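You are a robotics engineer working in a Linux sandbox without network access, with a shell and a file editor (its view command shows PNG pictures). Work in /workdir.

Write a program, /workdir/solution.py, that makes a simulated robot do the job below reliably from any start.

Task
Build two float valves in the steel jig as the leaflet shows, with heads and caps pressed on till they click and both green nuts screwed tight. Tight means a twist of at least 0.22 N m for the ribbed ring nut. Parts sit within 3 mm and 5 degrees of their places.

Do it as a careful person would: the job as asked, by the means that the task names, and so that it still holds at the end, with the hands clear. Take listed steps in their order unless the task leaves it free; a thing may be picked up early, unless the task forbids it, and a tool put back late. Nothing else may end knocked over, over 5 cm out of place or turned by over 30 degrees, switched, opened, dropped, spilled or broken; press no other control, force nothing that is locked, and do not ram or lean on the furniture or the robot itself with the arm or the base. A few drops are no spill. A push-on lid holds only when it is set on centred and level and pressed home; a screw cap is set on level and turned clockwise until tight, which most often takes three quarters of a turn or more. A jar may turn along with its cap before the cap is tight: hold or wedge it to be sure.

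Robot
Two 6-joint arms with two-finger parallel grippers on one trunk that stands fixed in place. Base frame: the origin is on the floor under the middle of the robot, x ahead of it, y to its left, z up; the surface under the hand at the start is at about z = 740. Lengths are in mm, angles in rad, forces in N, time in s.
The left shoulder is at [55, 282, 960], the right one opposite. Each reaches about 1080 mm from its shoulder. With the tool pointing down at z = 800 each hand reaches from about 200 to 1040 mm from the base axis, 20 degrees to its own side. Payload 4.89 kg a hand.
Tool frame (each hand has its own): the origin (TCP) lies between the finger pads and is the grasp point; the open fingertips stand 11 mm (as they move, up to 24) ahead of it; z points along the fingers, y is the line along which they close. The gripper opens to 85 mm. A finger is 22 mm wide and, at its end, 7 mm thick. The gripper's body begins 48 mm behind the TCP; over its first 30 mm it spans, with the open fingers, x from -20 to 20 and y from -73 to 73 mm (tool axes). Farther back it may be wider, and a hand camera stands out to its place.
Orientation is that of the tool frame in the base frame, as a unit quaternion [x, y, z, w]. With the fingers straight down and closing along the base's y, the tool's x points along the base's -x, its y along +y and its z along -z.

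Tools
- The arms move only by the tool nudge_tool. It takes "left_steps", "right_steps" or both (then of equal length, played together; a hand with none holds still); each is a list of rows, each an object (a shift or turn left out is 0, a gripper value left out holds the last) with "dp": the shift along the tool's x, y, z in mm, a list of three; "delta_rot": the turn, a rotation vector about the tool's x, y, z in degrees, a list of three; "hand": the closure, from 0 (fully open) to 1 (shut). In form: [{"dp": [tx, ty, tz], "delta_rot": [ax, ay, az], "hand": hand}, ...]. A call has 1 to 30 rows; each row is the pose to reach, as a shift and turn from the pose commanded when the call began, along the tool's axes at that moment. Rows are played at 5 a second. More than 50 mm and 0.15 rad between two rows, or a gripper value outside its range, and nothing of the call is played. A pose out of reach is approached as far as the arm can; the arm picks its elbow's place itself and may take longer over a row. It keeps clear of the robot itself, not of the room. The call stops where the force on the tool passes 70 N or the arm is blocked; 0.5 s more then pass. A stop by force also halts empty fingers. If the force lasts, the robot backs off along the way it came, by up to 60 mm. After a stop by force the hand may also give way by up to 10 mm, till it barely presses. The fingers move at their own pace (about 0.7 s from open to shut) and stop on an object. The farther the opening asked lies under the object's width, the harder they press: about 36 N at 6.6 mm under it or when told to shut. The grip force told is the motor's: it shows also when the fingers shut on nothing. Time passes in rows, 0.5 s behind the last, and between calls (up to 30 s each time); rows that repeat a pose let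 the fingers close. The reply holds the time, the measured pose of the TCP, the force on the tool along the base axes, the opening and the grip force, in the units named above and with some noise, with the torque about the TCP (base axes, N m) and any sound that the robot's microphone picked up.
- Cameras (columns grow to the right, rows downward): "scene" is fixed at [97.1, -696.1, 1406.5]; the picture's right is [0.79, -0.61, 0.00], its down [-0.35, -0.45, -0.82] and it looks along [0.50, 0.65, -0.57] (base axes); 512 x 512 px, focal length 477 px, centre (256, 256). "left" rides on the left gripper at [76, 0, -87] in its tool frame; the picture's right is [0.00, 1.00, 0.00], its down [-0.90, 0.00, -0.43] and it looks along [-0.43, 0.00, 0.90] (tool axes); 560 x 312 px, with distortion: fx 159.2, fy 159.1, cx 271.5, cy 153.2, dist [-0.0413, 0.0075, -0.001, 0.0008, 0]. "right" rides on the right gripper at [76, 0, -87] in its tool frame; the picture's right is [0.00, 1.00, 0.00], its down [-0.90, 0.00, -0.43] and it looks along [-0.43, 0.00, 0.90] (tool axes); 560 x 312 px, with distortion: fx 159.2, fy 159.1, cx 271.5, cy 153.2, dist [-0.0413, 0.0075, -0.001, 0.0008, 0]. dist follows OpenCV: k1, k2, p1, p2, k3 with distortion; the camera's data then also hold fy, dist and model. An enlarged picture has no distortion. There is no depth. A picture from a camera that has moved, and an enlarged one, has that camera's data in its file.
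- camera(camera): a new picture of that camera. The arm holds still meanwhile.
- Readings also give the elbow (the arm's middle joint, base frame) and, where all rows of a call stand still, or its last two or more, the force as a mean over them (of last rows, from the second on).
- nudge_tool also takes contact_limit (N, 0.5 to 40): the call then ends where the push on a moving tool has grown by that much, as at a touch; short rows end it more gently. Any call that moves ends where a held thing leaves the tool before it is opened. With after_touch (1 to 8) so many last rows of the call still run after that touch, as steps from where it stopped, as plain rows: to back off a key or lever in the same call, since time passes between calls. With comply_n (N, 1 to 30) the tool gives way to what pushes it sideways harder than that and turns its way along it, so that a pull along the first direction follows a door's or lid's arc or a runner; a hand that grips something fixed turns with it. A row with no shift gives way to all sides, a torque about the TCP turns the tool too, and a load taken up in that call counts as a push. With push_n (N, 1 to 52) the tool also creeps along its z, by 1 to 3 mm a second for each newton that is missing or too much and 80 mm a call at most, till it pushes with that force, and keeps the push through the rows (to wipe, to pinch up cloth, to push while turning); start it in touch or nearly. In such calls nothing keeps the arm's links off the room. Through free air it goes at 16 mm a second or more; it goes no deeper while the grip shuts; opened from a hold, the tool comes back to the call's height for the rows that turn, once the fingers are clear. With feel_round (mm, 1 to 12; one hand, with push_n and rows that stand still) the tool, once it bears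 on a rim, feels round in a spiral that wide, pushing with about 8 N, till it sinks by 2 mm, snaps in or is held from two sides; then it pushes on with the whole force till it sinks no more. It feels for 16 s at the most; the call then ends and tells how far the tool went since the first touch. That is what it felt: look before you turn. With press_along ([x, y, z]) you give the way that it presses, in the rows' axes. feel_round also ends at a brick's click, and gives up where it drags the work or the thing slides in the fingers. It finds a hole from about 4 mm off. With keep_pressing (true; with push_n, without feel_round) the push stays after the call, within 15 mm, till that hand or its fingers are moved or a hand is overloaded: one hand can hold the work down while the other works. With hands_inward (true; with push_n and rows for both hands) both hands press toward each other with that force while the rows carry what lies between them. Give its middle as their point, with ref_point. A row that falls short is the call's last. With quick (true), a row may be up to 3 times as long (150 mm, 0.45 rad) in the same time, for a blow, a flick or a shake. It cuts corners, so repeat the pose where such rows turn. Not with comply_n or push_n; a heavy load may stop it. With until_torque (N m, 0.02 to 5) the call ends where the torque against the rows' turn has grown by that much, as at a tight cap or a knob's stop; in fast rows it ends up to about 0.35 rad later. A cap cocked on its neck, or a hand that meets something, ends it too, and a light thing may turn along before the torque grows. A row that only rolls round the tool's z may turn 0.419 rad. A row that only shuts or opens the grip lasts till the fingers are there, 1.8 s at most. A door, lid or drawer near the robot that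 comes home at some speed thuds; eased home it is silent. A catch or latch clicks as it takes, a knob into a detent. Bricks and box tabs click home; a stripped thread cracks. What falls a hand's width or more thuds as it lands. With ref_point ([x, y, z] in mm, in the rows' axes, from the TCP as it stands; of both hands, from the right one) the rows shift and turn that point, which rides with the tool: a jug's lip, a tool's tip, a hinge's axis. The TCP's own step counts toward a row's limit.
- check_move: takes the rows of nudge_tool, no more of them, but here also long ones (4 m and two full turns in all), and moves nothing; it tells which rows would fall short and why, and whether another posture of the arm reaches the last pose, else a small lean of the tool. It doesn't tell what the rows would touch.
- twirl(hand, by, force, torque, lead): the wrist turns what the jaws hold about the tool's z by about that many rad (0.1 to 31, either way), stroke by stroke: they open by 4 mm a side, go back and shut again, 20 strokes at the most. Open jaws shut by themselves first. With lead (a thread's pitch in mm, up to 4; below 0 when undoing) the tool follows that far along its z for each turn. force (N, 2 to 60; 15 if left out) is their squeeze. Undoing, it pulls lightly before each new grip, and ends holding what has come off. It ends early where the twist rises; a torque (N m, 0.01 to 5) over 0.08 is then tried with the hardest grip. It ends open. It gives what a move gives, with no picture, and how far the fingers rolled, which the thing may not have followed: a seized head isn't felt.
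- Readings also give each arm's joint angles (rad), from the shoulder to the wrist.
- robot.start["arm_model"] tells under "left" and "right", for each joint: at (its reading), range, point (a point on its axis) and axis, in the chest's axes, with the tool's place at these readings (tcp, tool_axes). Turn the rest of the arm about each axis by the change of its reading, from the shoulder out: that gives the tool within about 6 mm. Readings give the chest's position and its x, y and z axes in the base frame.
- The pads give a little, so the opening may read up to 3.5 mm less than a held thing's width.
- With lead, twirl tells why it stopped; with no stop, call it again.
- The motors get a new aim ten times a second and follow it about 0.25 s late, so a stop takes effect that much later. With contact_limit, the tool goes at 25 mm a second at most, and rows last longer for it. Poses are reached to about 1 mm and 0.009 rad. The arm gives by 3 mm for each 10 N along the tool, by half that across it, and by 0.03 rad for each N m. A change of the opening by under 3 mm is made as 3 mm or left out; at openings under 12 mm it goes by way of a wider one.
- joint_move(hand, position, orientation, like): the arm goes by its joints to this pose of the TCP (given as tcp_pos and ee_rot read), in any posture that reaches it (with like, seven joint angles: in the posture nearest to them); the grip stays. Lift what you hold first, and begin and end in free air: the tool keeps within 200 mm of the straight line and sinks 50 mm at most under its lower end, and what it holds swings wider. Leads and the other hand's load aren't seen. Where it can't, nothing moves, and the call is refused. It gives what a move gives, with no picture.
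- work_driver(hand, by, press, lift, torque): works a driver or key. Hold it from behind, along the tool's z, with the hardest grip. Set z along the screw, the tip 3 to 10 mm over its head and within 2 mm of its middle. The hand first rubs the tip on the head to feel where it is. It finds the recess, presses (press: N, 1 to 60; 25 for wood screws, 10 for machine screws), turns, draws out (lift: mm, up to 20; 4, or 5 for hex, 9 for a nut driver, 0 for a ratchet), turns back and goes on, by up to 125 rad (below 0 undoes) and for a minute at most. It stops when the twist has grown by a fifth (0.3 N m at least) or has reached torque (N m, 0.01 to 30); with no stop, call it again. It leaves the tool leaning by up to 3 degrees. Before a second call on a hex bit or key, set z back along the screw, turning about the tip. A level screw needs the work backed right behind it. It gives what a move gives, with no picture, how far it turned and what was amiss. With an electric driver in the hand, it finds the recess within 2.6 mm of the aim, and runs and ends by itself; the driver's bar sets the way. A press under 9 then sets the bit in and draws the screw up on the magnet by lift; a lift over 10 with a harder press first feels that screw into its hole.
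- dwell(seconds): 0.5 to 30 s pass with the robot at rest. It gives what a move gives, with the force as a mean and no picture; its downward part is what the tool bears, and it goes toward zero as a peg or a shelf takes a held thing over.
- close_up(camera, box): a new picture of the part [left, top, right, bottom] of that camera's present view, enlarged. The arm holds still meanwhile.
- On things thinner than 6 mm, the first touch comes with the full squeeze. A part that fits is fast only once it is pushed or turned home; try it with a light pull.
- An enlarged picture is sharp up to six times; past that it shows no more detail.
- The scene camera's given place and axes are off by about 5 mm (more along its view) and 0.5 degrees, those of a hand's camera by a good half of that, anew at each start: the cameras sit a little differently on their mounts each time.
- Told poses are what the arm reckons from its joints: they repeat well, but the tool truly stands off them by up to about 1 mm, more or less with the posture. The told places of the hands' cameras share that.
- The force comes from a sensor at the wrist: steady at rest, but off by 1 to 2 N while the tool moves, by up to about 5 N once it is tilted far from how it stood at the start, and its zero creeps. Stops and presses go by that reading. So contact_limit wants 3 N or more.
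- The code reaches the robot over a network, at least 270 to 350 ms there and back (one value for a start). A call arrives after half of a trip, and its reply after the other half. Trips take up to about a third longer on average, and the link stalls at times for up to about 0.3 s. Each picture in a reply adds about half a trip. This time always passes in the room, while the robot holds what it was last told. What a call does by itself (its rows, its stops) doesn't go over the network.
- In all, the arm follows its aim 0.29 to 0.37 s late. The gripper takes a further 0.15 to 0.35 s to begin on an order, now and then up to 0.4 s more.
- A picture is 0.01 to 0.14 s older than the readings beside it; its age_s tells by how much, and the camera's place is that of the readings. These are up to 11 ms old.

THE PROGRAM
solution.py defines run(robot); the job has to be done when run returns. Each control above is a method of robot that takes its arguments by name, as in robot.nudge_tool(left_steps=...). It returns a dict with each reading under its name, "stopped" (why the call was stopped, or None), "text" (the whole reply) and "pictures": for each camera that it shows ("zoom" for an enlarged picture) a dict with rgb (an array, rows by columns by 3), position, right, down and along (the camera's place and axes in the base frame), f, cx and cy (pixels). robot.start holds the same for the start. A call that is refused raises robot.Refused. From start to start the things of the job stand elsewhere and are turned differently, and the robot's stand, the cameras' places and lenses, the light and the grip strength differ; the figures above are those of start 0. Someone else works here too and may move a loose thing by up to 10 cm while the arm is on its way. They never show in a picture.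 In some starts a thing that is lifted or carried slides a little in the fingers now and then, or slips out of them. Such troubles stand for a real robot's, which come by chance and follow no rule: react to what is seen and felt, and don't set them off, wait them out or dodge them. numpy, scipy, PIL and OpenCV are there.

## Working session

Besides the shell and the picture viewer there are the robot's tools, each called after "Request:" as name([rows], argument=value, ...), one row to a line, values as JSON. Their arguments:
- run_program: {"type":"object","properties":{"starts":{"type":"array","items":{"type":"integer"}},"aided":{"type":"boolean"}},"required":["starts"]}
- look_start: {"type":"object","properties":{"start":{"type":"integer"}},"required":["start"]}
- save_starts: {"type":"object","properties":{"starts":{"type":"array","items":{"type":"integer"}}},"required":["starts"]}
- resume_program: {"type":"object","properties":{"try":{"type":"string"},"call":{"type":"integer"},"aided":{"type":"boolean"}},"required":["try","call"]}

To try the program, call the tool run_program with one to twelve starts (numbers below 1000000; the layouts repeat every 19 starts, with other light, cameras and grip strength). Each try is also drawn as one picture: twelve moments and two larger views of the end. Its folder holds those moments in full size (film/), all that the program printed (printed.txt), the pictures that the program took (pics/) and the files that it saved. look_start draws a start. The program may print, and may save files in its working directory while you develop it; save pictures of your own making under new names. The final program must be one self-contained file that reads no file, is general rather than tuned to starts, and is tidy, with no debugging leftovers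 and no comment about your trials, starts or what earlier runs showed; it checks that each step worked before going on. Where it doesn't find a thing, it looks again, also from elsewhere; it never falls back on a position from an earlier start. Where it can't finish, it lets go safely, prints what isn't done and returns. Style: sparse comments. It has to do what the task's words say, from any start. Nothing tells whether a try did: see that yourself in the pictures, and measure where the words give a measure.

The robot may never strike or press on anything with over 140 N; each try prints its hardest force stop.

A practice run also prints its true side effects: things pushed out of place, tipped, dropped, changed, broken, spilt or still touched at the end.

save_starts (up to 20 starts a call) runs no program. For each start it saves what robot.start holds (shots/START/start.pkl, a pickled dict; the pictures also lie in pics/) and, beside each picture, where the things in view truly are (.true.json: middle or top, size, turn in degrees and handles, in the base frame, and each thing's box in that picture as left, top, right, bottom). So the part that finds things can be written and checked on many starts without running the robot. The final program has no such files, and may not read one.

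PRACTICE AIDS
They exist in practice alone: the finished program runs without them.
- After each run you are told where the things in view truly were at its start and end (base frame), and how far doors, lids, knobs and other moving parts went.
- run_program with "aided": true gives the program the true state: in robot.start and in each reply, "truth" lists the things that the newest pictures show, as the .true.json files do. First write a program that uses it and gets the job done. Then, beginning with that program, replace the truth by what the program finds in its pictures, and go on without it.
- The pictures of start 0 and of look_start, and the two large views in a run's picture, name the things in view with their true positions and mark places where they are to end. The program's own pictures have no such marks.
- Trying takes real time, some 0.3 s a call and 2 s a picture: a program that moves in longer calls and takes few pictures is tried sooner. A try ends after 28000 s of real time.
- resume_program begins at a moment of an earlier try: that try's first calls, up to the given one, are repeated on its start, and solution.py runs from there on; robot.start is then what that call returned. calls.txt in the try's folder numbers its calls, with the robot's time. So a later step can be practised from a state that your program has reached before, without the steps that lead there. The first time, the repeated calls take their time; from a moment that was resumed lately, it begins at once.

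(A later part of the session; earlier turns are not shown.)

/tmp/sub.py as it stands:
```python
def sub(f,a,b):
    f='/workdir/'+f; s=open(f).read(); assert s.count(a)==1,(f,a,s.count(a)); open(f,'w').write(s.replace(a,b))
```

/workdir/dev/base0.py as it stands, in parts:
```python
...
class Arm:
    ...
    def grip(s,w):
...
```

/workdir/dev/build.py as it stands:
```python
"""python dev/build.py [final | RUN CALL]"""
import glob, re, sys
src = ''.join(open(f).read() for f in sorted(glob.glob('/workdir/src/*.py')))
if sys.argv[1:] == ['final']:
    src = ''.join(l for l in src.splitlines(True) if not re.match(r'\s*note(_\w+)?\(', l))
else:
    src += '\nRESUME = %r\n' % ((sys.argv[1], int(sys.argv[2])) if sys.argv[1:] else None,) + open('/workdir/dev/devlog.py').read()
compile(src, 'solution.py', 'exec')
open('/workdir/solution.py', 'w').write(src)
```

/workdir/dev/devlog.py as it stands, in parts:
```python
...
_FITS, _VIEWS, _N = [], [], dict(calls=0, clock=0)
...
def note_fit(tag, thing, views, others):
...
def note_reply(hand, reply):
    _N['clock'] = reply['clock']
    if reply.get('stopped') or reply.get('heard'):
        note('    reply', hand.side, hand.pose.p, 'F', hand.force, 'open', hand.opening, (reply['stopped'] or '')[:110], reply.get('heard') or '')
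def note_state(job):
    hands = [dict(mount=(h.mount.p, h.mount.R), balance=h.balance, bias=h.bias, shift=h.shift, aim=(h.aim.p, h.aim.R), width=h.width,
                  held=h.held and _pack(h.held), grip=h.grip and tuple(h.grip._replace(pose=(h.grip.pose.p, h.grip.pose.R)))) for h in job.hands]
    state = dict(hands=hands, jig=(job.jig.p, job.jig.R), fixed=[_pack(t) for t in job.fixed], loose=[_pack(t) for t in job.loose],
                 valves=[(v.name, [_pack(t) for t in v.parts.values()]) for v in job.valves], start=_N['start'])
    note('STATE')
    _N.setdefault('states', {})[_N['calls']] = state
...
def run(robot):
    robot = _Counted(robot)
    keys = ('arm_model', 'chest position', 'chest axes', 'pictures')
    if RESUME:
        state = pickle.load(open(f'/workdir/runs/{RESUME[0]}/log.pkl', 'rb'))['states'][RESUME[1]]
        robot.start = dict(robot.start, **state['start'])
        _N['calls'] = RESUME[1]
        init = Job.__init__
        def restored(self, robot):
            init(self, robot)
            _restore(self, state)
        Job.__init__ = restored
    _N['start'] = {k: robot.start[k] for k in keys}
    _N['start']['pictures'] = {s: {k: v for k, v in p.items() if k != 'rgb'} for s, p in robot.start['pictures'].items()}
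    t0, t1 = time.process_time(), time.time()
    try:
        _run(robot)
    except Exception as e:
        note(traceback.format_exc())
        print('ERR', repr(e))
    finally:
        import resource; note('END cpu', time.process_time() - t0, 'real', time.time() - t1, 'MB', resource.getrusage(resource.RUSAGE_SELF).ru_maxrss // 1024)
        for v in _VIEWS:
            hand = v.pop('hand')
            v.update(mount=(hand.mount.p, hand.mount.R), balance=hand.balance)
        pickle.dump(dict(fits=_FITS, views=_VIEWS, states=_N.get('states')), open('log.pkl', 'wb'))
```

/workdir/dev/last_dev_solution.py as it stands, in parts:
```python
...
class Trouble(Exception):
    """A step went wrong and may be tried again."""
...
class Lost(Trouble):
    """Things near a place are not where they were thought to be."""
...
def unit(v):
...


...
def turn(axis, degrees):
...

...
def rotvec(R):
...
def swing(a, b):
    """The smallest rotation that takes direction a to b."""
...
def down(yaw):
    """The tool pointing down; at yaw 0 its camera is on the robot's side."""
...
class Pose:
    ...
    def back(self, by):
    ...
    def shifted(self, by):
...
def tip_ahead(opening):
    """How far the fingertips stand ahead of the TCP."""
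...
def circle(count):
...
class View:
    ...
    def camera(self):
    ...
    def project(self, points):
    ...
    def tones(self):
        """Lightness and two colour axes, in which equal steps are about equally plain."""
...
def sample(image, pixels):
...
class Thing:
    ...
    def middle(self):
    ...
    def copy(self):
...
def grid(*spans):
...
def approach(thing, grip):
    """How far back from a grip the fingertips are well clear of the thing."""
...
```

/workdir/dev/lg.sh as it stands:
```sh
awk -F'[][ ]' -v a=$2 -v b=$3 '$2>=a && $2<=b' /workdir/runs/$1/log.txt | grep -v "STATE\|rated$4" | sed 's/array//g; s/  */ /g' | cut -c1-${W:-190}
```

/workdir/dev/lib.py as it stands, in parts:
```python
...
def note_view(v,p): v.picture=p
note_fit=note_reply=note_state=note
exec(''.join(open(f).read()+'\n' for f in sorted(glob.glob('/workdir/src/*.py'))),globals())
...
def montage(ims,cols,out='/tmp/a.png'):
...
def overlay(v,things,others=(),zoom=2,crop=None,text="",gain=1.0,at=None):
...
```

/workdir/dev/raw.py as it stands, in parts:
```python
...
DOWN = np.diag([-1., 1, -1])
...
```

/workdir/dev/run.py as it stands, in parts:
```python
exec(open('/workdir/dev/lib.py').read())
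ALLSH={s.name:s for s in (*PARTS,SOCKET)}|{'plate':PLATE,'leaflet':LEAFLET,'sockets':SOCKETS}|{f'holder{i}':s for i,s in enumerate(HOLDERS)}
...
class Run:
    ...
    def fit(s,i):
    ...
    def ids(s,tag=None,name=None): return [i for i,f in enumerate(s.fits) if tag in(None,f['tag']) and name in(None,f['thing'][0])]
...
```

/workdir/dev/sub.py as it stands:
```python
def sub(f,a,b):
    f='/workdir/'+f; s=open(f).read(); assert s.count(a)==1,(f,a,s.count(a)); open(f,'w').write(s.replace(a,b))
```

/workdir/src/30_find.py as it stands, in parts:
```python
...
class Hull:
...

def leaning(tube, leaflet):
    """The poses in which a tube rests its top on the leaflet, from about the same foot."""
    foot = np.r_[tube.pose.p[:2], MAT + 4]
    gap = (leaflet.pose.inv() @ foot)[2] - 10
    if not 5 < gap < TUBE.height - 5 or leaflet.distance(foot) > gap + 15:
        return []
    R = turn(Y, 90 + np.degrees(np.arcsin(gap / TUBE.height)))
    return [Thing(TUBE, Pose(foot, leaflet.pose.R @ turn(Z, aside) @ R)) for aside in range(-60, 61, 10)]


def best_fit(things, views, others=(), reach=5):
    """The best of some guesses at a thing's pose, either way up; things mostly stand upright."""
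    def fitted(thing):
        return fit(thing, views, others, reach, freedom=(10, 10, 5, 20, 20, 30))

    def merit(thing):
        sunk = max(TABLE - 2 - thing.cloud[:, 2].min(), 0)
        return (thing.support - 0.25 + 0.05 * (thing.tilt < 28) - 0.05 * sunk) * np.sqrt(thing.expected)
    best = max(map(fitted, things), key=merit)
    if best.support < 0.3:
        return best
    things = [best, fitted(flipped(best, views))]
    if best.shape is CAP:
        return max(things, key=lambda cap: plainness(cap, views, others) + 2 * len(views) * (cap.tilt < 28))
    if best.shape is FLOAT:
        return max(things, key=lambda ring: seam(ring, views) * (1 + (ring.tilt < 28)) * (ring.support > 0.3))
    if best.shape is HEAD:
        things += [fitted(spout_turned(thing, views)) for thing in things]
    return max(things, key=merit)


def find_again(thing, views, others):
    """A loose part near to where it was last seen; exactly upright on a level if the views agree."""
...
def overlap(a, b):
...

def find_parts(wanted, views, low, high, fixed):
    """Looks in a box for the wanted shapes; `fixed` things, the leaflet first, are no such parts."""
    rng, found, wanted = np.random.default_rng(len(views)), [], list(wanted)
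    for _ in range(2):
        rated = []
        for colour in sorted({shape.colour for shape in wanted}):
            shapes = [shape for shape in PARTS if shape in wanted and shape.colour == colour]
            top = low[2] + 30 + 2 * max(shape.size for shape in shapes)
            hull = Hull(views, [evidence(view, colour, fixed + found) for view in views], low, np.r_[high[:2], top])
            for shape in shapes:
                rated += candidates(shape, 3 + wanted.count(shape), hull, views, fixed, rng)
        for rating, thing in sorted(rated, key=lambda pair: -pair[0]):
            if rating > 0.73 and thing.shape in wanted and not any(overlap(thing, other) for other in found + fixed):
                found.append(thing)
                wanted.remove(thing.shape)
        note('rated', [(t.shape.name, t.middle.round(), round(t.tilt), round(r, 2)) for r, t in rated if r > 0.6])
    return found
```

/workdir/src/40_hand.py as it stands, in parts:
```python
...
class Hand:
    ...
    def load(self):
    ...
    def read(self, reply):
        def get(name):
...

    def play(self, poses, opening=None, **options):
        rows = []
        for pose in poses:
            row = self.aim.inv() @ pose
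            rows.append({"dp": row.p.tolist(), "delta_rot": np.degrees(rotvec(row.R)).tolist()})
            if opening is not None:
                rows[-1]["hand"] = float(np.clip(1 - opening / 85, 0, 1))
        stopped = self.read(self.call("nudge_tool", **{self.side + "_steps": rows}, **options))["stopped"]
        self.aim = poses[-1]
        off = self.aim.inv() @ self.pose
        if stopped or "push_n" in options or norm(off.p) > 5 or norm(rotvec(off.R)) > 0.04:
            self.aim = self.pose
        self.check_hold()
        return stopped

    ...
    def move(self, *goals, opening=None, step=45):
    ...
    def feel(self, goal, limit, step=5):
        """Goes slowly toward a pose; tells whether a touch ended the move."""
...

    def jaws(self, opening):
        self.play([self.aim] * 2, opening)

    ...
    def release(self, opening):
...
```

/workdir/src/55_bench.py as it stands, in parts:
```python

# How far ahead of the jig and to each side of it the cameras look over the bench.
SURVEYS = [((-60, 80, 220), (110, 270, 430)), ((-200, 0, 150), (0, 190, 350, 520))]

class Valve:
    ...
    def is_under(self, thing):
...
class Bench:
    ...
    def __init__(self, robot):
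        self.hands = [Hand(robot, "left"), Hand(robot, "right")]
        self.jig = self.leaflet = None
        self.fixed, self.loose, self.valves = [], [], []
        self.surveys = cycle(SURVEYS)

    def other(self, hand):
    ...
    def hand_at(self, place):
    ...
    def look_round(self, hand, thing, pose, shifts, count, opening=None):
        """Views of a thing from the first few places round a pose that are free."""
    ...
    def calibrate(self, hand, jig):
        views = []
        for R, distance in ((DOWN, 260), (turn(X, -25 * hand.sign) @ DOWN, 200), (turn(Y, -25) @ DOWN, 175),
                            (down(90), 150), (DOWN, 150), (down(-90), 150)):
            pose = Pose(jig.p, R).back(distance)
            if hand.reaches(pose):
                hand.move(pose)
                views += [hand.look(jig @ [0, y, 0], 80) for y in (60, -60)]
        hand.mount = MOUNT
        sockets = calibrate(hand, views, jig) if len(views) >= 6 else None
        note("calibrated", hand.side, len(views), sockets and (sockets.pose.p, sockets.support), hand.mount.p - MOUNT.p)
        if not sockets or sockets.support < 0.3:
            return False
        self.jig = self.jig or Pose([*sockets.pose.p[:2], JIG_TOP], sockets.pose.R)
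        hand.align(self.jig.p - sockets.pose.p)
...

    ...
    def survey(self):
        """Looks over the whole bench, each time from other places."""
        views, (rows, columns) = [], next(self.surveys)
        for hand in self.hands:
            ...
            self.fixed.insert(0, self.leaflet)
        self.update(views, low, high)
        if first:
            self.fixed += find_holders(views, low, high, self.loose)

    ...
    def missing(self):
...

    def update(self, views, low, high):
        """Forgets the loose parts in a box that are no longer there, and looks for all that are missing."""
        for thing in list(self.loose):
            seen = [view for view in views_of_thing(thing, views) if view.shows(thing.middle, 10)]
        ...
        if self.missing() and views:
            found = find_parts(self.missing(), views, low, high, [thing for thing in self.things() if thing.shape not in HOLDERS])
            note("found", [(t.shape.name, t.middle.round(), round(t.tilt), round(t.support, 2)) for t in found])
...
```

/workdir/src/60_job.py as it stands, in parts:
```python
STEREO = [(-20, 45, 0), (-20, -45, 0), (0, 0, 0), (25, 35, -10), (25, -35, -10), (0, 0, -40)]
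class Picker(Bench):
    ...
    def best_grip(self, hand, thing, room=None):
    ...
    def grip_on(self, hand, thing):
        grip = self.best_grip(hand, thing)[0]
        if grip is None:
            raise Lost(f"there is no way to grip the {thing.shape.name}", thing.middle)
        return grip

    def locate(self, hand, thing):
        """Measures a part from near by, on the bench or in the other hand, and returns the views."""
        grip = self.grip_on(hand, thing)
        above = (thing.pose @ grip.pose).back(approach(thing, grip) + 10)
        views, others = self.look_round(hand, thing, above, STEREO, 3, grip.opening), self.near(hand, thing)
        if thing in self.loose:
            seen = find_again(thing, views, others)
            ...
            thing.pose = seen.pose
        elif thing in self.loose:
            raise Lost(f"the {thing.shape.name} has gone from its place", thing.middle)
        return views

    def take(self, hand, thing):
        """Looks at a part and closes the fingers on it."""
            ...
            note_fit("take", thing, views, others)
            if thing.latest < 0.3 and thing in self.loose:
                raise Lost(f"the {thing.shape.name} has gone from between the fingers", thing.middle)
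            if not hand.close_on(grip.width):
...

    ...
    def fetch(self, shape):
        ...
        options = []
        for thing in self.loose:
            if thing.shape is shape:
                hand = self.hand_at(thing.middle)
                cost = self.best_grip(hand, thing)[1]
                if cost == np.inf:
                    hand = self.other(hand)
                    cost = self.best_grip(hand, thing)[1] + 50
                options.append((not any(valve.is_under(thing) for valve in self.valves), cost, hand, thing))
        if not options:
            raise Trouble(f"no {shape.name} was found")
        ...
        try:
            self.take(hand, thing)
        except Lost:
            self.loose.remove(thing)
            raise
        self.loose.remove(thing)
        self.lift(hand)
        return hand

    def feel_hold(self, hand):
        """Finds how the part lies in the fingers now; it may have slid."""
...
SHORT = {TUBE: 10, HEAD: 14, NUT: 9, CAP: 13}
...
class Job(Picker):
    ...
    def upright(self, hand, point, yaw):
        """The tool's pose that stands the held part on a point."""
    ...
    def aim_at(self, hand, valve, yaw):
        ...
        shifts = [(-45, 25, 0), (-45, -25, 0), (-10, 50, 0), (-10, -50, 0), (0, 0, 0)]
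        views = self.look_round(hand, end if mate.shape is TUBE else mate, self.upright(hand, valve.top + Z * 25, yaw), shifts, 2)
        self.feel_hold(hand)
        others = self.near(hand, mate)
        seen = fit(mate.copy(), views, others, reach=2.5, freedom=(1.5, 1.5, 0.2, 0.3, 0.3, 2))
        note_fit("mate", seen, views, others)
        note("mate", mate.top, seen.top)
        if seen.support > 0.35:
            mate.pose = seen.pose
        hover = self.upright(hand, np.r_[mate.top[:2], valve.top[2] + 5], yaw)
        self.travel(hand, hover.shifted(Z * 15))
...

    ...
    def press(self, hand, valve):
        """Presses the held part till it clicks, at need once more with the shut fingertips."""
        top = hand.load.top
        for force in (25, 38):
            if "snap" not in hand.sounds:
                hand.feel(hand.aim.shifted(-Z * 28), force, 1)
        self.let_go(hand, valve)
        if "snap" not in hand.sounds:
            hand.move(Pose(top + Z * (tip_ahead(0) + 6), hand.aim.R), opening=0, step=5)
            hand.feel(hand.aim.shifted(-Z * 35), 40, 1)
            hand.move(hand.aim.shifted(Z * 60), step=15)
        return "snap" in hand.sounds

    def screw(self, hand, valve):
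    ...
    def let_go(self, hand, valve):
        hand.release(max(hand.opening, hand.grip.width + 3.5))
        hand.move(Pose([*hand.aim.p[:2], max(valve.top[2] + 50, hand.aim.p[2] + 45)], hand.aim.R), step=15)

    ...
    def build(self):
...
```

View /tmp/a.png

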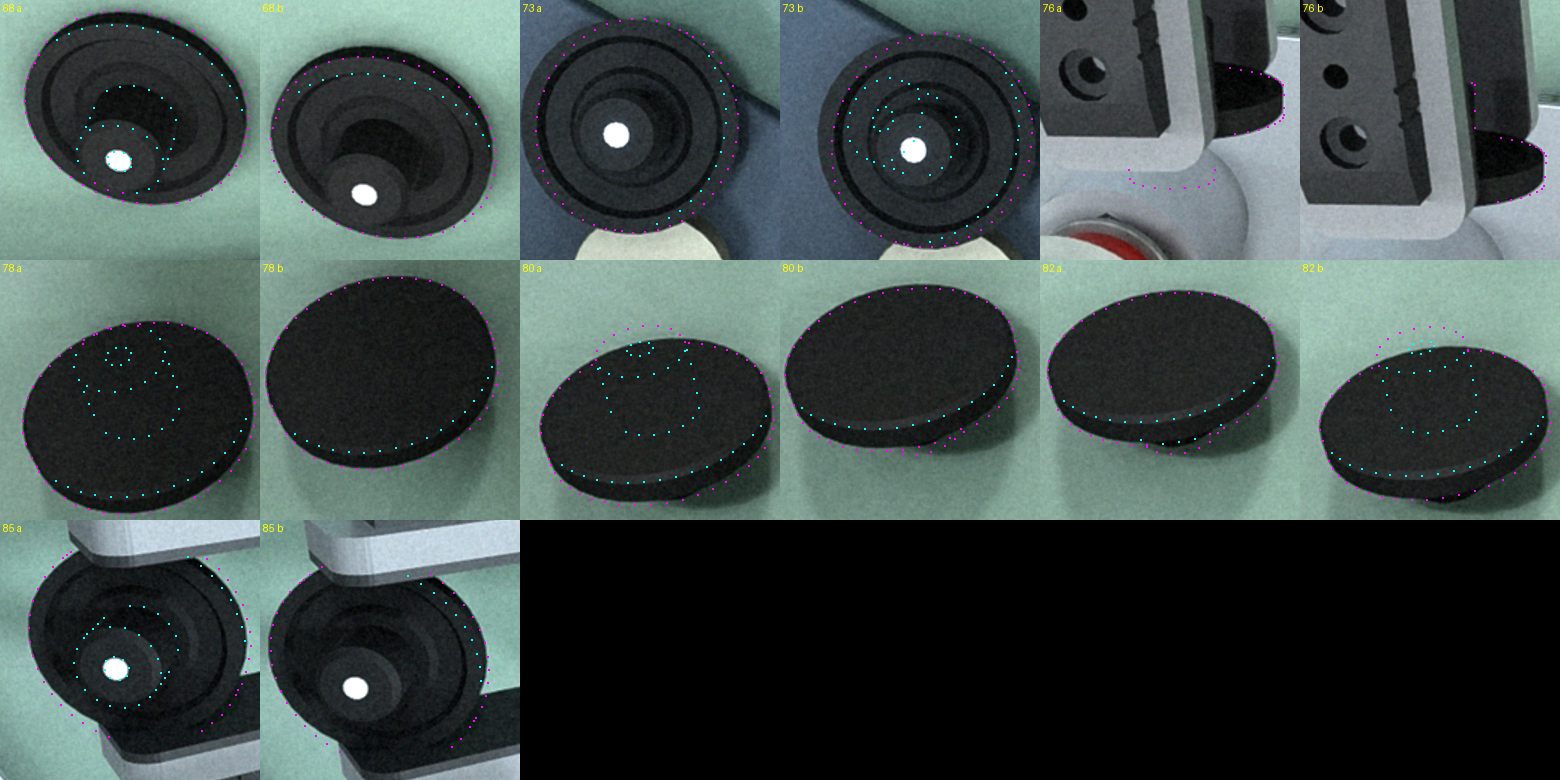

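```bash
cd /workdir && cat > /tmp/e.py <<'EOF'
exec(open('/workdir/dev/sub.py').read())
# diaphragm pin
sub('src/30_find.py', '''def leaning(tube, leaflet):''', '''def pinned(disc, views):
    """Poses of a diaphragm that have its steel pin where the views show a bright dot amid black."""
    points, dots = disc.middle + grid(*[np.arange(-18, 18.1, 1.2)] * 3), 0
    for view in views:
        r = round(4.2 * view.f / norm(view.camera.p - disc.middle))
        light, ring = view.tones[..., 0], cv2.circle(np.zeros((2 * r + 1,) * 2, np.uint8), (r, r), r, 1)
        dots += sample(np.maximum(light - cv2.dilate(light, ring), 0), view.project(points)) / len(views)
    pin = points[dots >= 0.9 * dots.max()].mean(0)
    note('   pin', dots.max(), pin)
    axes = (Z, unit(pin - disc.pose @ (2 * Z))) if dots.max() > 0.45 else ()
    return [Thing(DIAPHRAGM, Pose(pin - axis * DIAPHRAGM.height, swing(Z, axis))) for axis in axes]


def leaning(tube, leaflet):''')
sub('src/30_find.py', '''    if best.shape is HEAD:
        things += [fitted(spout''', '''    if best.shape is DIAPHRAGM:
        eye = unit(np.mean([view.camera.p for view in views], axis=0) - best.middle)
        things = [fitted(disc) for disc in pinned(best, views)] or [disc for disc in things if disc.pose.axis @ eye < 0.4] or things
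    if best.shape is HEAD:
        things += [fitted(spout''')
sub('src/30_find.py', '''def find_parts(wanted, views, low, high, fixed):
    """Looks in a box for the wanted shapes; `fixed` things, the leaflet first, are no such parts."""''',
'''def find_parts(wanted, views, low, high, fixed, enough):
    """Looks in a box for the wanted shapes; `fixed` things, the leaflet first, are no such parts."""''')
sub('src/30_find.py', '''            if rating > 0.73 and thing.shape in wanted and not any(overlap(thing, other) for other in found + fixed):''',
'''            if rating > enough(thing) and thing.shape in wanted and not any(overlap(thing, other) for other in found + fixed):''')
# bench
sub('src/55_bench.py', '''# How far ahead of the jig and to each side of it the cameras look over the bench.
SURVEYS = [((-60, 80, 220), (110, 270, 430)), ((-200, 0, 150), (0, 190, 350, 520))]''',
'''# How far ahead of the jig and to each side of it the cameras look, and the rating that a find needs.
SURVEYS = [((-60, 80, 220), (110, 270, 430), 0.73), ((-200, 0, 150), (0, 190, 350, 520), 0.62)]''')
sub('src/55_bench.py', '''        self.fixed, self.loose, self.valves = [], [], []''', '''        self.fixed, self.loose, self.valves, self.vacant = [], [], [], []''')
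sub('src/55_bench.py', '''        views, (rows, columns) = [], next(self.surveys)''', '''        views, (rows, columns, rating) = [], next(self.surveys)''')
sub('src/55_bench.py', '''        self.update(views, low, high)
        if first''', '''        self.update(views, low, high, rating)
        if first''')
sub('src/55_bench.py', '''    def update(self, views, low, high):
        """Forgets the loose parts in a box that are no longer there, and looks for all that are missing."""
''', '''    def forget(self, thing):
        """Notes that a close look didn't show a loose part at its place."""
        self.loose.remove(thing)
        self.vacant.append(thing)

    def update(self, views, low, high, rating=0.73):
        """Forgets the loose parts in a box that are no longer there, and looks for all that are missing."""
        def enough(thing):
            return rating + 0.1 * sum(old.shape is thing.shape and norm(old.middle - thing.middle) < 20 for old in self.vacant)
''')
sub('src/55_bench.py', '''            found = find_parts(self.missing(), views, low, high, [thing for thing in self.things() if thing.shape not in HOLDERS])''',
'''            known = [thing for thing in self.things() if thing.shape not in HOLDERS]
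            found = find_parts(self.missing(), views, low, high, known, enough)''')
sub('src/55_bench.py', '''        for R, distance in ((DOWN, 260), (turn(X, -25 * hand.sign) @ DOWN, 200), (turn(Y, -25) @ DOWN, 175),
                            (down(90), 150), (DOWN, 150), (down(-90), 150)):
            pose = Pose(jig.p, R).back(distance)
''', '''        for R, aside, distance in ((DOWN, -70, 260), (DOWN, 240, 240), (turn(X, -25 * hand.sign) @ DOWN, 0, 200),
                                   (turn(Y, -25) @ DOWN, 0, 175), (down(90), 0, 150), (DOWN, 0, 150), (down(-90), 0, 150)):
            pose = Pose(jig.p + Y * hand.sign * aside, R).back(distance)
''')
# picker
sub('src/60_job.py', '''        grip = self.grip_on(hand, thing)
        above = (thing.pose @ grip.pose).back(approach(thing, grip) + 10)
        views, others = self.look_round(hand, thing, above, STEREO, 3, grip.opening), self.near(hand, thing)
''', '''        grip = self.best_grip(hand, thing)[0]
        if grip:
            above, opening = (thing.pose @ grip.pose).back(approach(thing, grip) + 10), grip.opening
        else:
            above, opening = Pose(thing.middle + Z * (thing.shape.size + 80), DOWN), 60
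        views, others = self.look_round(hand, thing, above, STEREO, 3, opening), self.near(hand, thing)
''')
sub('src/60_job.py', '''        elif thing in self.loose:
            raise Lost(f"the {thing.shape.name} has gone from its place", thing.middle)''', '''        elif thing in self.loose:
            self.forget(thing)
            raise Lost(f"the {thing.shape.name} has gone from its place", thing.middle)''')
sub('src/60_job.py', '''            if thing.latest < 0.3 and thing in self.loose:
                raise Lost''', '''            if thing.latest < 0.25 and thing in self.loose:
                self.loose.remove(thing)
                raise Lost''')
sub('src/60_job.py', '''        for thing in self.loose:
            if thing.shape is shape:
                hand = self.hand_at(thing.middle)
                cost = self.best_grip(hand, thing)[1]
                if cost == np.inf:
                    hand = self.other(hand)
                    cost = self.best_grip(hand, thing)[1] + 50
                options.append((not any(valve.is_under(thing) for valve in self.valves), cost, hand, thing))
''', '''        for thing in [thing for thing in self.loose if thing.shape is shape]:
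            near, perched = self.hand_at(thing.middle), any(valve.is_under(thing) for valve in self.valves)
            for hand, more in ((near, 0), (self.other(near), 50)):
                options.append((not perched, self.best_grip(hand, thing)[1] + more, hand, thing))
                if options[-1][1] < np.inf:
                    break
''')
sub('src/60_job.py', '''        try:
            self.take(hand, thing)
        except Lost:
            self.loose.remove(thing)
            raise
        self.loose.remove(thing)
''', '''        self.take(hand, thing)
        self.loose.remove(thing)
''')
# job
sub('src/60_job.py', '''        views = self.look_round(hand, end if mate.shape is TUBE else mate, self.upright(hand, valve.top + Z * 25, yaw), shifts, 2)
        self.feel_hold(hand)
        others = self.near(hand, mate)
        seen = fit(mate.copy(), views, others, reach=2.5, freedom=(1.5, 1.5, 0.2, 0.3, 0.3, 2))
        note_fit("mate", seen, views, others)
        note("mate", mate.top, seen.top)
        if seen.support > 0.35:
            mate.pose = seen.pose
''', '''        above = self.upright(hand, valve.top + Z * 25, yaw)
        for first, reach in ((0, 2.5), (2, 6)):
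            views = self.look_round(hand, end if mate.shape is TUBE else mate, above, shifts[first:], 2)
            others = self.near(hand, mate)
            seen = fit(mate.copy(), views, others, reach, freedom=(1.5, 1.5, 0.2, 0.3, 0.3, 2))
            note_fit("mate", seen, views, others)
            note("mate", mate.top, seen.top)
            if seen.support > 0.35:
                break
        else:
            raise Trouble(f"the {mate.shape.name} of the {valve.name} valve isn't at its place")
        mate.pose = seen.pose
        self.feel_hold(hand)
''')
sub('src/60_job.py', '''        top = hand.load.top
        for force in (25, 38):
            if "snap" not in hand.sounds:
                hand.feel(hand.aim.shifted(-Z * 28), force, 1)
        self.let_go(hand, valve)
        if "snap" not in hand.sounds:
            hand.move(Pose(top + Z * (tip_ahead(0) + 6), hand.aim.R), opening=0, step=5)
            hand.feel(hand.aim.shifted(-Z * 35), 40, 1)
            hand.move(hand.aim.shifted(Z * 60), step=15)
        return "snap" in hand.sounds
''', '''        top = hand.load.top
        clicked = hand.press_till_click()
        self.let_go(hand, valve)
        if not clicked:
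            hand.move(Pose(top + Z * (tip_ahead(0) + 6), hand.aim.R), opening=0, step=5)
            hand.feel(hand.aim.shifted(-Z * 20), 5, 2)
            clicked = hand.press_till_click()
            hand.move(hand.aim.shifted(Z * 60), step=15)
        return clicked
''')
sub('src/60_job.py', '''        hand.release(max(hand.opening, hand.grip.width + 3.5))
        hand.move(Pose(''', '''        """Opens as widely as there is room for, since even one pad can drag a part along, and rises."""
        room, width = self.room(hand), hand.grip.width
        least = min(room.gap(hand.pose, width + 4) - 0.3, 1.5)
        opening = next(width + more for more in (13, 10, 7, 4) if room.gap(hand.pose, width + more) > least)
        hand.release(max(hand.opening, opening))
        note("let go", hand.side, hand.pose.p, hand.opening - width, hand.force)
        hand.move(Pose(''')
# hand
sub('src/40_hand.py', '''    def jaws(self, opening):''', '''    def press_till_click(self):
        """Presses down a little harder step by step, then takes the load off; tells whether it clicked."""
        start, free = self.aim, self.force[2]
        for depth in np.arange(1.5, 32, 1.5):
            if "snap" in self.sounds or self.force[2] - free > 40:
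                break
            self.play([start.shifted(-Z * depth)] * 2, yields=True)
            note("   press", depth, self.pose.p, self.force)
        self.play([Pose([*start.p[:2], self.pose.p[2]], start.R)] * 2)
        return "snap" in self.sounds

    def jaws(self, opening):''')
sub('src/40_hand.py', '''    def play(self, poses, opening=None, **options):
        rows = []''', '''    def play(self, poses, opening=None, yields=False, **options):
        """Plays rows and tells why they were stopped; with `yields`, the arm is meant to lag behind them."""
        rows = []''')
sub('src/40_hand.py', '''        if stopped or "push_n" in options or norm(off.p) > 5 or norm(rotvec(off.R)) > 0.04:
''', '''        if stopped or "push_n" in options or not yields and (norm(off.p) > 5 or norm(rotvec(off.R)) > 0.04):
            note_short(self, off, stopped)
''')
sub('dev/devlog.py', '''def note_state(job):''', '''def note_short(hand, off, stopped):
    if not stopped:
        note('    SHORT', hand.side, off.p, np.degrees(rotvec(off.R)), 'F', hand.force, 'q', hand.q * 10, '|', _N['text'].split('clock')[0][:400].replace('\\n', ' '))
def note_state(job):''')
sub('dev/devlog.py', '''    _N['clock'] = reply['clock']''', '''    _N['clock'], _N['text'] = reply['clock'], reply.get('text', '')''')
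sub('dev/devlog.py', '''pickle.load(open(f'/workdir/runs/{RESUME[0]}/log.pkl', 'rb'))['states'][RESUME[1]]''', '''pickle.loads(RESUME[0])''')
sub('dev/build.py', '''((sys.argv[1], int(sys.argv[2])) if''', '''((pickle.dumps(pickle.load(open(f'/workdir/runs/{sys.argv[1]}/log.pkl', 'rb'))['states'][int(sys.argv[2])]), int(sys.argv[2])) if''')
sub('dev/build.py', 'import glob, re, sys', 'import glob, pickle, re, sys')
sub('dev/lib.py', 'note_fit=note_reply=note_state=note', 'note_fit=note_reply=note_state=note_short=note')
EOF
python /tmp/e.py && grep -n "find_parts" dev/*.py | cut -c1-160; cat > dev/t_pin.py <<'EOF'
exec(open('/workdir/dev/run.py').read())
def note(*a): print('      ',*a)
tiles=[]
for name in ('024_start13','025_start17','025_start3','025_start8','025_start5'):
    R=Run(name)
    for i in R.ids('locate','diaphragm'):
        t,V,O=R.fit(i)
        if t.middle[2]>800: continue
        a=find_again(t,V,O)
        print(name,i,t.middle.round(),round(t.tilt),'|',a.middle.round(1),round(a.tilt),round(a.support,2))
        if name=='025_start3': tiles+=[overlay(v,[a],O,zoom=1.5,crop=260,text=f'{i}',gain=1.6) for v in V]
montage(tiles,6)
EOF
python dev/t_pin.py; grep -n STATE runs/025_start8/log.txt | awk -F'[][ ]' '$2>340 && $2<370'
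```

```text
dev/last_dev_solution.py:914:def find_parts(wanted, views, low, high, fixed):
dev/last_dev_solution.py:1467:            found = find_parts(self.missing(), views, low, high, [thing for thing in self.things() if thing.shape not in HOLDERS])
dev/t_find.py:15:    t0=time.time(); F=find_parts(PARTS*2,V,low,high,fixed); print(time.time()-t0)
dev/t_findall.py:5:    t0=time.time(); F=find_parts(PARTS*2,V,low,high,fixed); out=[]
          pin 1.2403831 [ 626.71 -213.13  766.26]
          pin 1.2398496 [ 626.74 -213.05  766.47]
024_start13 62 [ 627. -213.  758.] 1 | [ 627.6 -212.9  757.6] 0 0.67
          pin 1.2768222 [583.33 292.9  754.68]
024_start13 67 [584. 293. 747.] 0 | [583.5 292.9 746.9] 0 0.73
          pin 1.2917838 [576.03 412.72 759.95]
025_start17 71 [576. 413. 753.] 0 | [576.  412.7 752.7] 0 0.72
          pin 1.2488625 [ 616.71 -387.66  760.14]
025_start17 76 [ 617. -388.  753.] 0 | [ 616.7 -387.6  752.9] 0 0.7
          pin 1.2245618 [467.25 308.47 753.32]
025_start3 68 [467. 308. 747.] 0 | [467.1 308.4 746.6] 0 0.68
          pin 1.278975 [ 530.19 -196.87  761.77]
025_start3 73 [ 531. -200.  746.] 173 | [ 530.7 -198.1  755.4] 12 0.65
          pin 0.015343799 [401.7  125.22 752.1 ]
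025_start3 78 [400. 128. 755.] 45 | [403.9 122.5 747.6] 135 0.66
          pin 0.008017772 [389.29 132.44 749.54]
          pin 0.009461313 [388.06 141.36 762.85]
025_start3 80 [400. 128. 754.] 45 | [404.  122.7 747.6] 135 0.59
          pin 0.015128098 [406.38 119.08 747.84]
025_start3 82 [404. 123. 748.] 135 | [404.  122.7 747.8] 136 0.58
          pin 1.203004 [ 565.56 -247.38  759.9 ]
025_start8 65 [ 566. -247.  753.] 0 | [ 565.5 -247.4  752.6] 0 0.68
          pin 1.1838225 [566.62 349.55 754.51]
025_start8 70 [567. 350. 747.] 0 | [566.9 349.6 746.9] 0 0.76
          pin 1.3444382 [ 594.   -171.68  765.92]
025_start5 76 [ 594. -172.  758.] 0 | [ 594.1 -171.6  758.4] 0 0.8
          pin 1.3116965 [589.3  436.33 753.67]
025_start5 81 [589. 436. 747.] 0 | [589.2 436.3 746.6] 0 0.78
217:[362 616s] STATE
222:[366 629s] STATE
225:[367 633s] STATE
```

View /tmp/a.png

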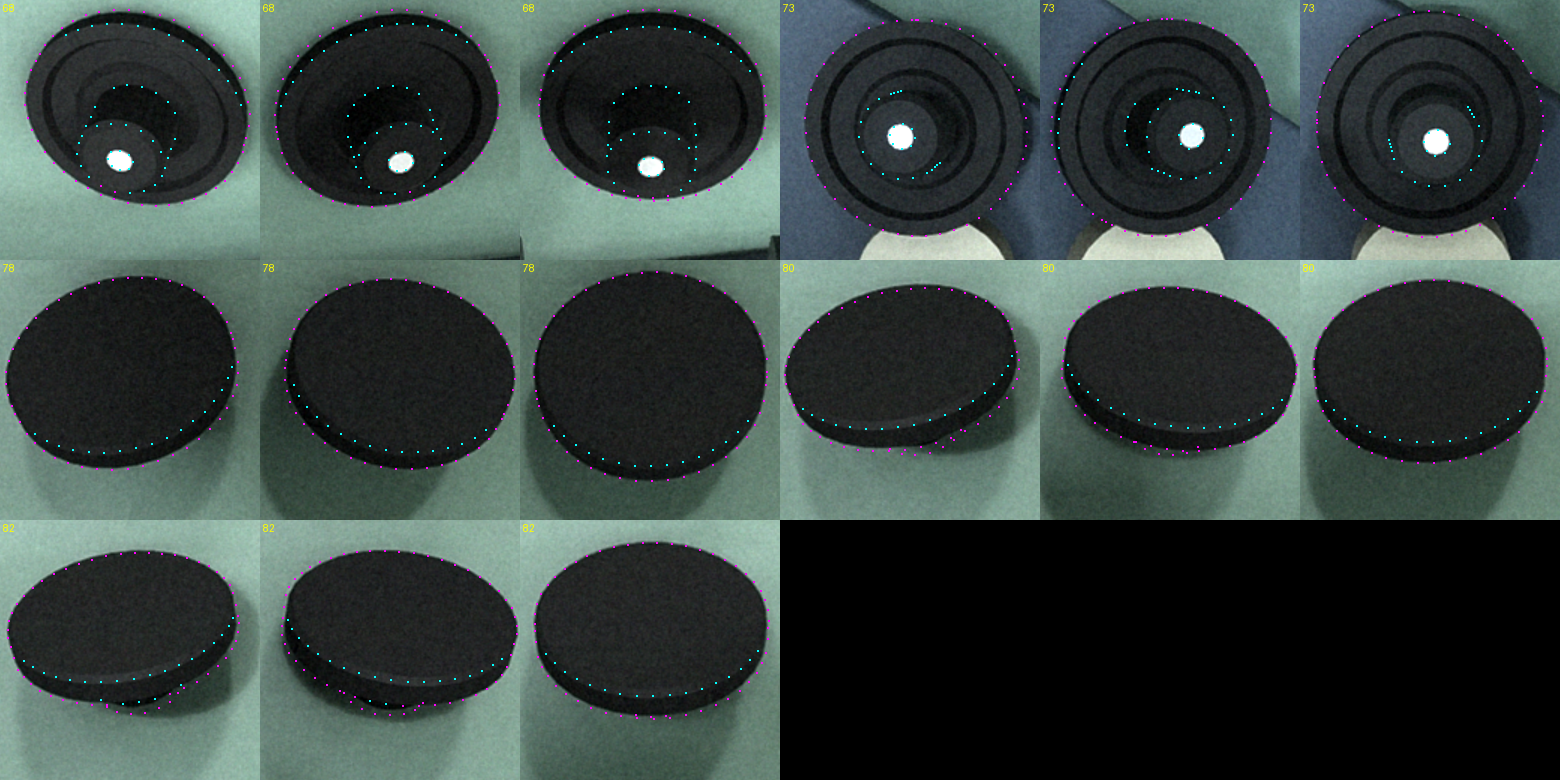

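```bash
cd /workdir && sed -i 's/find_parts(PARTS\*2,V,low,high,fixed)/find_parts(PARTS*2,V,low,high,fixed,lambda t:0.73)/' dev/t_find.py dev/t_findall.py && W=200 bash dev/lg.sh 025_start5 482 590 "\| way " ; python dev/build.py 025_start8 362 && cat >> solution.py <<'EOF'
_add = Job.add
def _once(self, shape):
    _add(self, shape)
    raise RuntimeError('stop')
Job.add = _once
EOF
```

```text
[482 818s] fit 60 inspect head [658.8 -50.2 934.9] tilt 0.23 support 0.65 latest 0.61
[482 818s] inspect head right [-0.1 -0.2 -0.1] 0.65 free [ 0.1 0. -0.5] 1.23 0.69
[489 829s] fit 61 locate head [664.6 145.9 761.3] tilt 90.64 support 0.66 latest 0.67
[489 829s] grip left head side 10 47 [688.7 150.3 772.5] 0.14 21.12
[495 844s] reply left [688.9 151.9 776.3] F [-0.8 -0.6 0.7] open 47.3 stopped in row 7 (left hand): the force on the tool changed by as much as was asked; the commanded pose now li 
[495 844s] opening 47.3
[497 847s] TROUBLE the fingers met something at the head
[507 861s] found [('head', ([665., 146., 761.]), 91, 0.68)]
[513 873s] fit 62 locate head [664.5 145.6 761.1] tilt 90.72 support 0.62 latest 0.64
[513 873s] grip left head side 10 53 [688.6 150.4 772.1] 0.33 22.63
[519 886s] reply left [689. 151.6 776.7] F [-0.4 -1.3 1.2] open 53.2 stopped in row 7 (left hand): the force on the tool changed by as much as was asked; the commanded pose now li 
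[519 886s] opening 53.2
[521 890s] TROUBLE the fingers met something at the head
[531 904s] found [('head', ([665., 145., 761.]), 91, 0.66)]
[537 916s] fit 63 locate head [664.7 144.7 761.5] tilt 89.72 support 0.65 latest 0.68
[537 916s] grip left head side 10 53 [694.8 145.2 772.2] -0.66 29.83
[542 926s] fit 64 take head [664.8 144.6 761.6] tilt 90.07 support 0.65 latest 0.64
[546 945s] fit 65 hold head [553.1 -18.6 923.3] tilt 83.12 support 0.53 latest 0.53
[546 945s] in hand [42.2 0. 42.4] [42.2 -1.2 43.1] 1.45
[552 954s] fit 66 locate head [553.1 -18.3 922.4] tilt 82.46 support 0.76 latest 0.77
[552 954s] grip right head side 10 55 [554. -18.9 933.9] 93.27 22.87
[559 966s] fit 67 take head [553.2 -18.2 922.3] tilt 82.46 support 0.72 latest 0.6
[565 981s] fit 68 hold head [543.9 64.9 956.2] tilt 15.39 support 0.52 latest 0.52
[565 981s] in hand [28.7 -0. 4.5] [28.7 -0.6 5. ] 0.32
[571 991s] fit 69 locate head [543.6 65. 955.5] tilt 15.22 support 0.68 latest 0.69
[571 991s] grip left head top 13 53 [551.9 69.1 989.5] 117.21 15.22
[578 1002s] fit 70 take head [543.7 65. 955.7] tilt 15.27 support 0.67 latest 0.63
[588 1022s] fit 71 hold head [670.6 20. 990.1] tilt 0.29 support 0.63 latest 0.63
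[588 1022s] in hand [ 0.2 0. 61.8] [ 0.2 0.1 61.4] 0.12
[588 1022s] fit 72 mate tube [659.1 70.1 841.8] tilt 0.15 support 0.66 latest 0.57
[588 1022s] mate [659. 70.1 926.8] [658.9 70.2 926.8]
```

Request:
resume_program(try="025_start8", call=362)

```text
start 8: the program ran to its end; ended at 734 s after 61 calls; force stops 0; side effects: none; picture: runs/033_start8/film.png
truly, at the start (base frame, mm): riser tube middle [768.0, 326.0, 825.0], turned 33.0 degrees; height collar middle [680.0, 190.0, 758.0], turned -90.0 degrees; float guard middle [799.0, 188.0, 764.0], turned -56.0 degrees; ring float middle [808.0, 51.0, 769.0], turned 70.0 degrees; inlet filter middle [701.0, 35.0, 756.0], turned 174.0 degrees; rubber diaphragm middle [568.0, 350.0, 747.0], turned 160.0 degrees; pilot insert middle [595.0, 216.0, 759.0], turned -90.0 degrees; riser tube middle [729.0, -252.0, 831.0], turned 145.0 degrees; height collar middle [680.0, -360.0, 758.0], turned -90.0 degrees; float guard middle [771.0, -342.0, 764.0], turned 22.0 degrees; ring float middle [748.0, -446.0, 771.0], turned 165.0 degrees; inlet filter middle [556.0, -456.0, 768.0], turned -83.0 degrees; rubber diaphragm middle [566.0, -247.0, 753.0], turned 138.0 degrees; pilot insert middle [595.0, -334.0, 759.0], turned -90.0 degrees; spout head middle [680.0, 106.0, 772.0], turned -90.0 degrees; ribbed ring nut middle [672.0, 315.0, 753.0], turned -166.0 degrees
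truly, at the end (base frame, mm): riser tube middle [660.0, -30.0, 842.0], turned 31.0 degrees; height collar middle [661.0, -30.0, 818.0], turned -58.0 degrees; float guard middle [661.0, -30.0, 848.0], turned -53.0 degrees; ring float middle [660.0, -30.0, 859.0], turned 78.0 degrees; inlet filter middle [659.0, -30.0, 917.0], turned -106.0 degrees; rubber diaphragm middle [568.0, 350.0, 747.0], turned 160.0 degrees; pilot insert middle [595.0, 216.0, 759.0], turned -90.0 degrees; riser tube middle [660.0, -150.0, 842.0], turned 148.0 degrees; height collar middle [659.0, -149.0, 818.0], turned -58.0 degrees; float guard middle [660.0, -149.0, 848.0], turned 52.0 degrees; ring float middle [659.0, -150.0, 859.0], turned 167.0 degrees; inlet filter middle [660.0, -150.0, 917.0], turned -80.0 degrees; rubber diaphragm middle [566.0, -247.0, 753.0], turned 138.0 degrees; pilot insert middle [595.0, -334.0, 759.0], turned -90.0 degrees; spout head middle [680.0, 106.0, 772.0], turned -90.0 degrees; ribbed ring nut middle [672.0, 315.0, 753.0], turned -166.0 degrees
ERR RuntimeError('stop')
```

```bash
cd /workdir; W=520 bash dev/lg.sh 033_start8 0 1000 | head -50
```

```text
[362 617s] way right [([ 589., -420., 1050.])]
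[363 620s] way left [([747., 30., 834.]), ([747., 30., 821.])]
[365 625s] way left [([747., 30., 874.]), ([657., 28., 874.]), ([657., 28., 822.])]
[366 629s] SHORT left [ -2.4 1.7 -16.7] [-1. -2.8 0.1] F [-1.7 0. 33.1] q [ 3.7 6.8 14.7 21.8 15. -11.8] | 
[366 629s] TROUBLE the left arm was stopped: None
[366 629s] way left [([659., 26., 909.]), ([ 599., -84., 1010.])]
[367 633s] SHORT left [-1. -5.9 21.6] [-2.7 1. 0.1] F [-0.1 0.4 -0.2] q [ 5.8 6.5 10.9 17. 16. 5.8] | 
[367 633s] TROUBLE the left arm was stopped: None
[367 633s] way left [([ 589., 240., 1050.])]
[368 636s] way right [([ 540., -200., 1010.])]
[370 639s] way right [([ 540., 20., 1010.])]
[372 642s] way right [([ 600., -90., 1010.])]
[374 644s] way right [([ 670., 20., 1010.])]
[376 647s] way right [([ 670., -200., 1010.])]
[378 650s] way right [([ 589., -420., 1050.])]
[379 654s] way left [([747., 31., 827.]), ([747., 31., 821.])]
[381 659s] way left [([747., 31., 874.]), ([657., 29., 874.]), ([657., 29., 822.])]
[383 663s] way left [([701., 50., 821.])]
[385 665s] fit 0 locate filter [700.3 34.6 755.8] tilt 58.28 support 0.7 latest 0.63
[385 665s] grip left filter side 5.5 26.2 [700.6 46.2 767.5] -89.21 2.58
[385 665s] way left [([702., 48., 812.])]
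[388 670s] fit 1 take filter [700.3 34.5 755.7] tilt 58.35 support 0.65 latest 0.56
[390 675s] way left [([702., 48., 966.]), ([534., -90., 966.]), ([534., -90., 930.])]
[392 681s] fit 2 hold filter [550. -97.3 934.3] tilt 1.89 support 0.58 latest 0.58
[392 681s] in hand [ 7.9 0. 23.2] [ 7.6 -0.1 23.9] 1.67
[392 681s] way right [([ 590., -65., 1019.])]
[394 684s] way right [([ 552., -147., 1020.])]
[396 687s] way right [([ 553., -97., 1020.])]
[398 689s] fit 3 locate filter [549.3 -96.9 934.4] tilt 1.26 support 0.68 latest 0.64
[398 689s] grip right filter top 9 25.4 [548.5 -96.9 971.5] -24.6 1.26
[398 689s] way right [([ 548., -97., 1010.])]
[401 694s] fit 4 take filter [549.4 -96.9 934.3] tilt 1.38 support 0.63 latest 0.47
[404 701s] way left [([ 589., 240., 1050.]), ([ 589., 240., 1050.])]
[405 706s] way right [([ 549., -97., 1007.]), ([ 704., -6., 1011.])]
[407 709s] way right [([ 704., -56., 1011.])]
[409 711s] fit 5 mate tube [659.3 -30.7 841.9] tilt 0.14 support 0.54 latest 0.53
[409 711s] mate [659.2 -30.6 927. ] [659.4 -30.8 926.9]
[410 711s] fit 6 hold filter [704.4 -55.7 973.7] tilt 1.76 support 0.6 latest 0.6
[410 711s] in hand [-0.5 0. 59.3] [-0.2 -0.7 58.8] 1.66
[410 711s] way right [([ 658., -30., 1006.])]
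[417 725s] set on filter left bottom [658.3 -30.8 895.3] seat 895 drop -1.0 [-0.8 0.4 4. ]
[418 727s] let go right [657. -30.2 953. ] 13.5 [-0.7 0.3 1.2]
[419 729s] way right [([679., 14., 994.])]
[421 731s] way right [([679., -76., 994.])]
[423 733s] fit 7 inspect filter [658.9 -30.3 917. ] tilt 0.01 support 0.72 latest 0.67
[423 733s] inspect filter left [-0.5 0.6 0. ] 0.72 free [0. 0.2 0. ] 0.96 0.72
[423 733s] Traceback (most recent call last):
[423 733s] END cpu 5.47 real 58.91 MB 137
```

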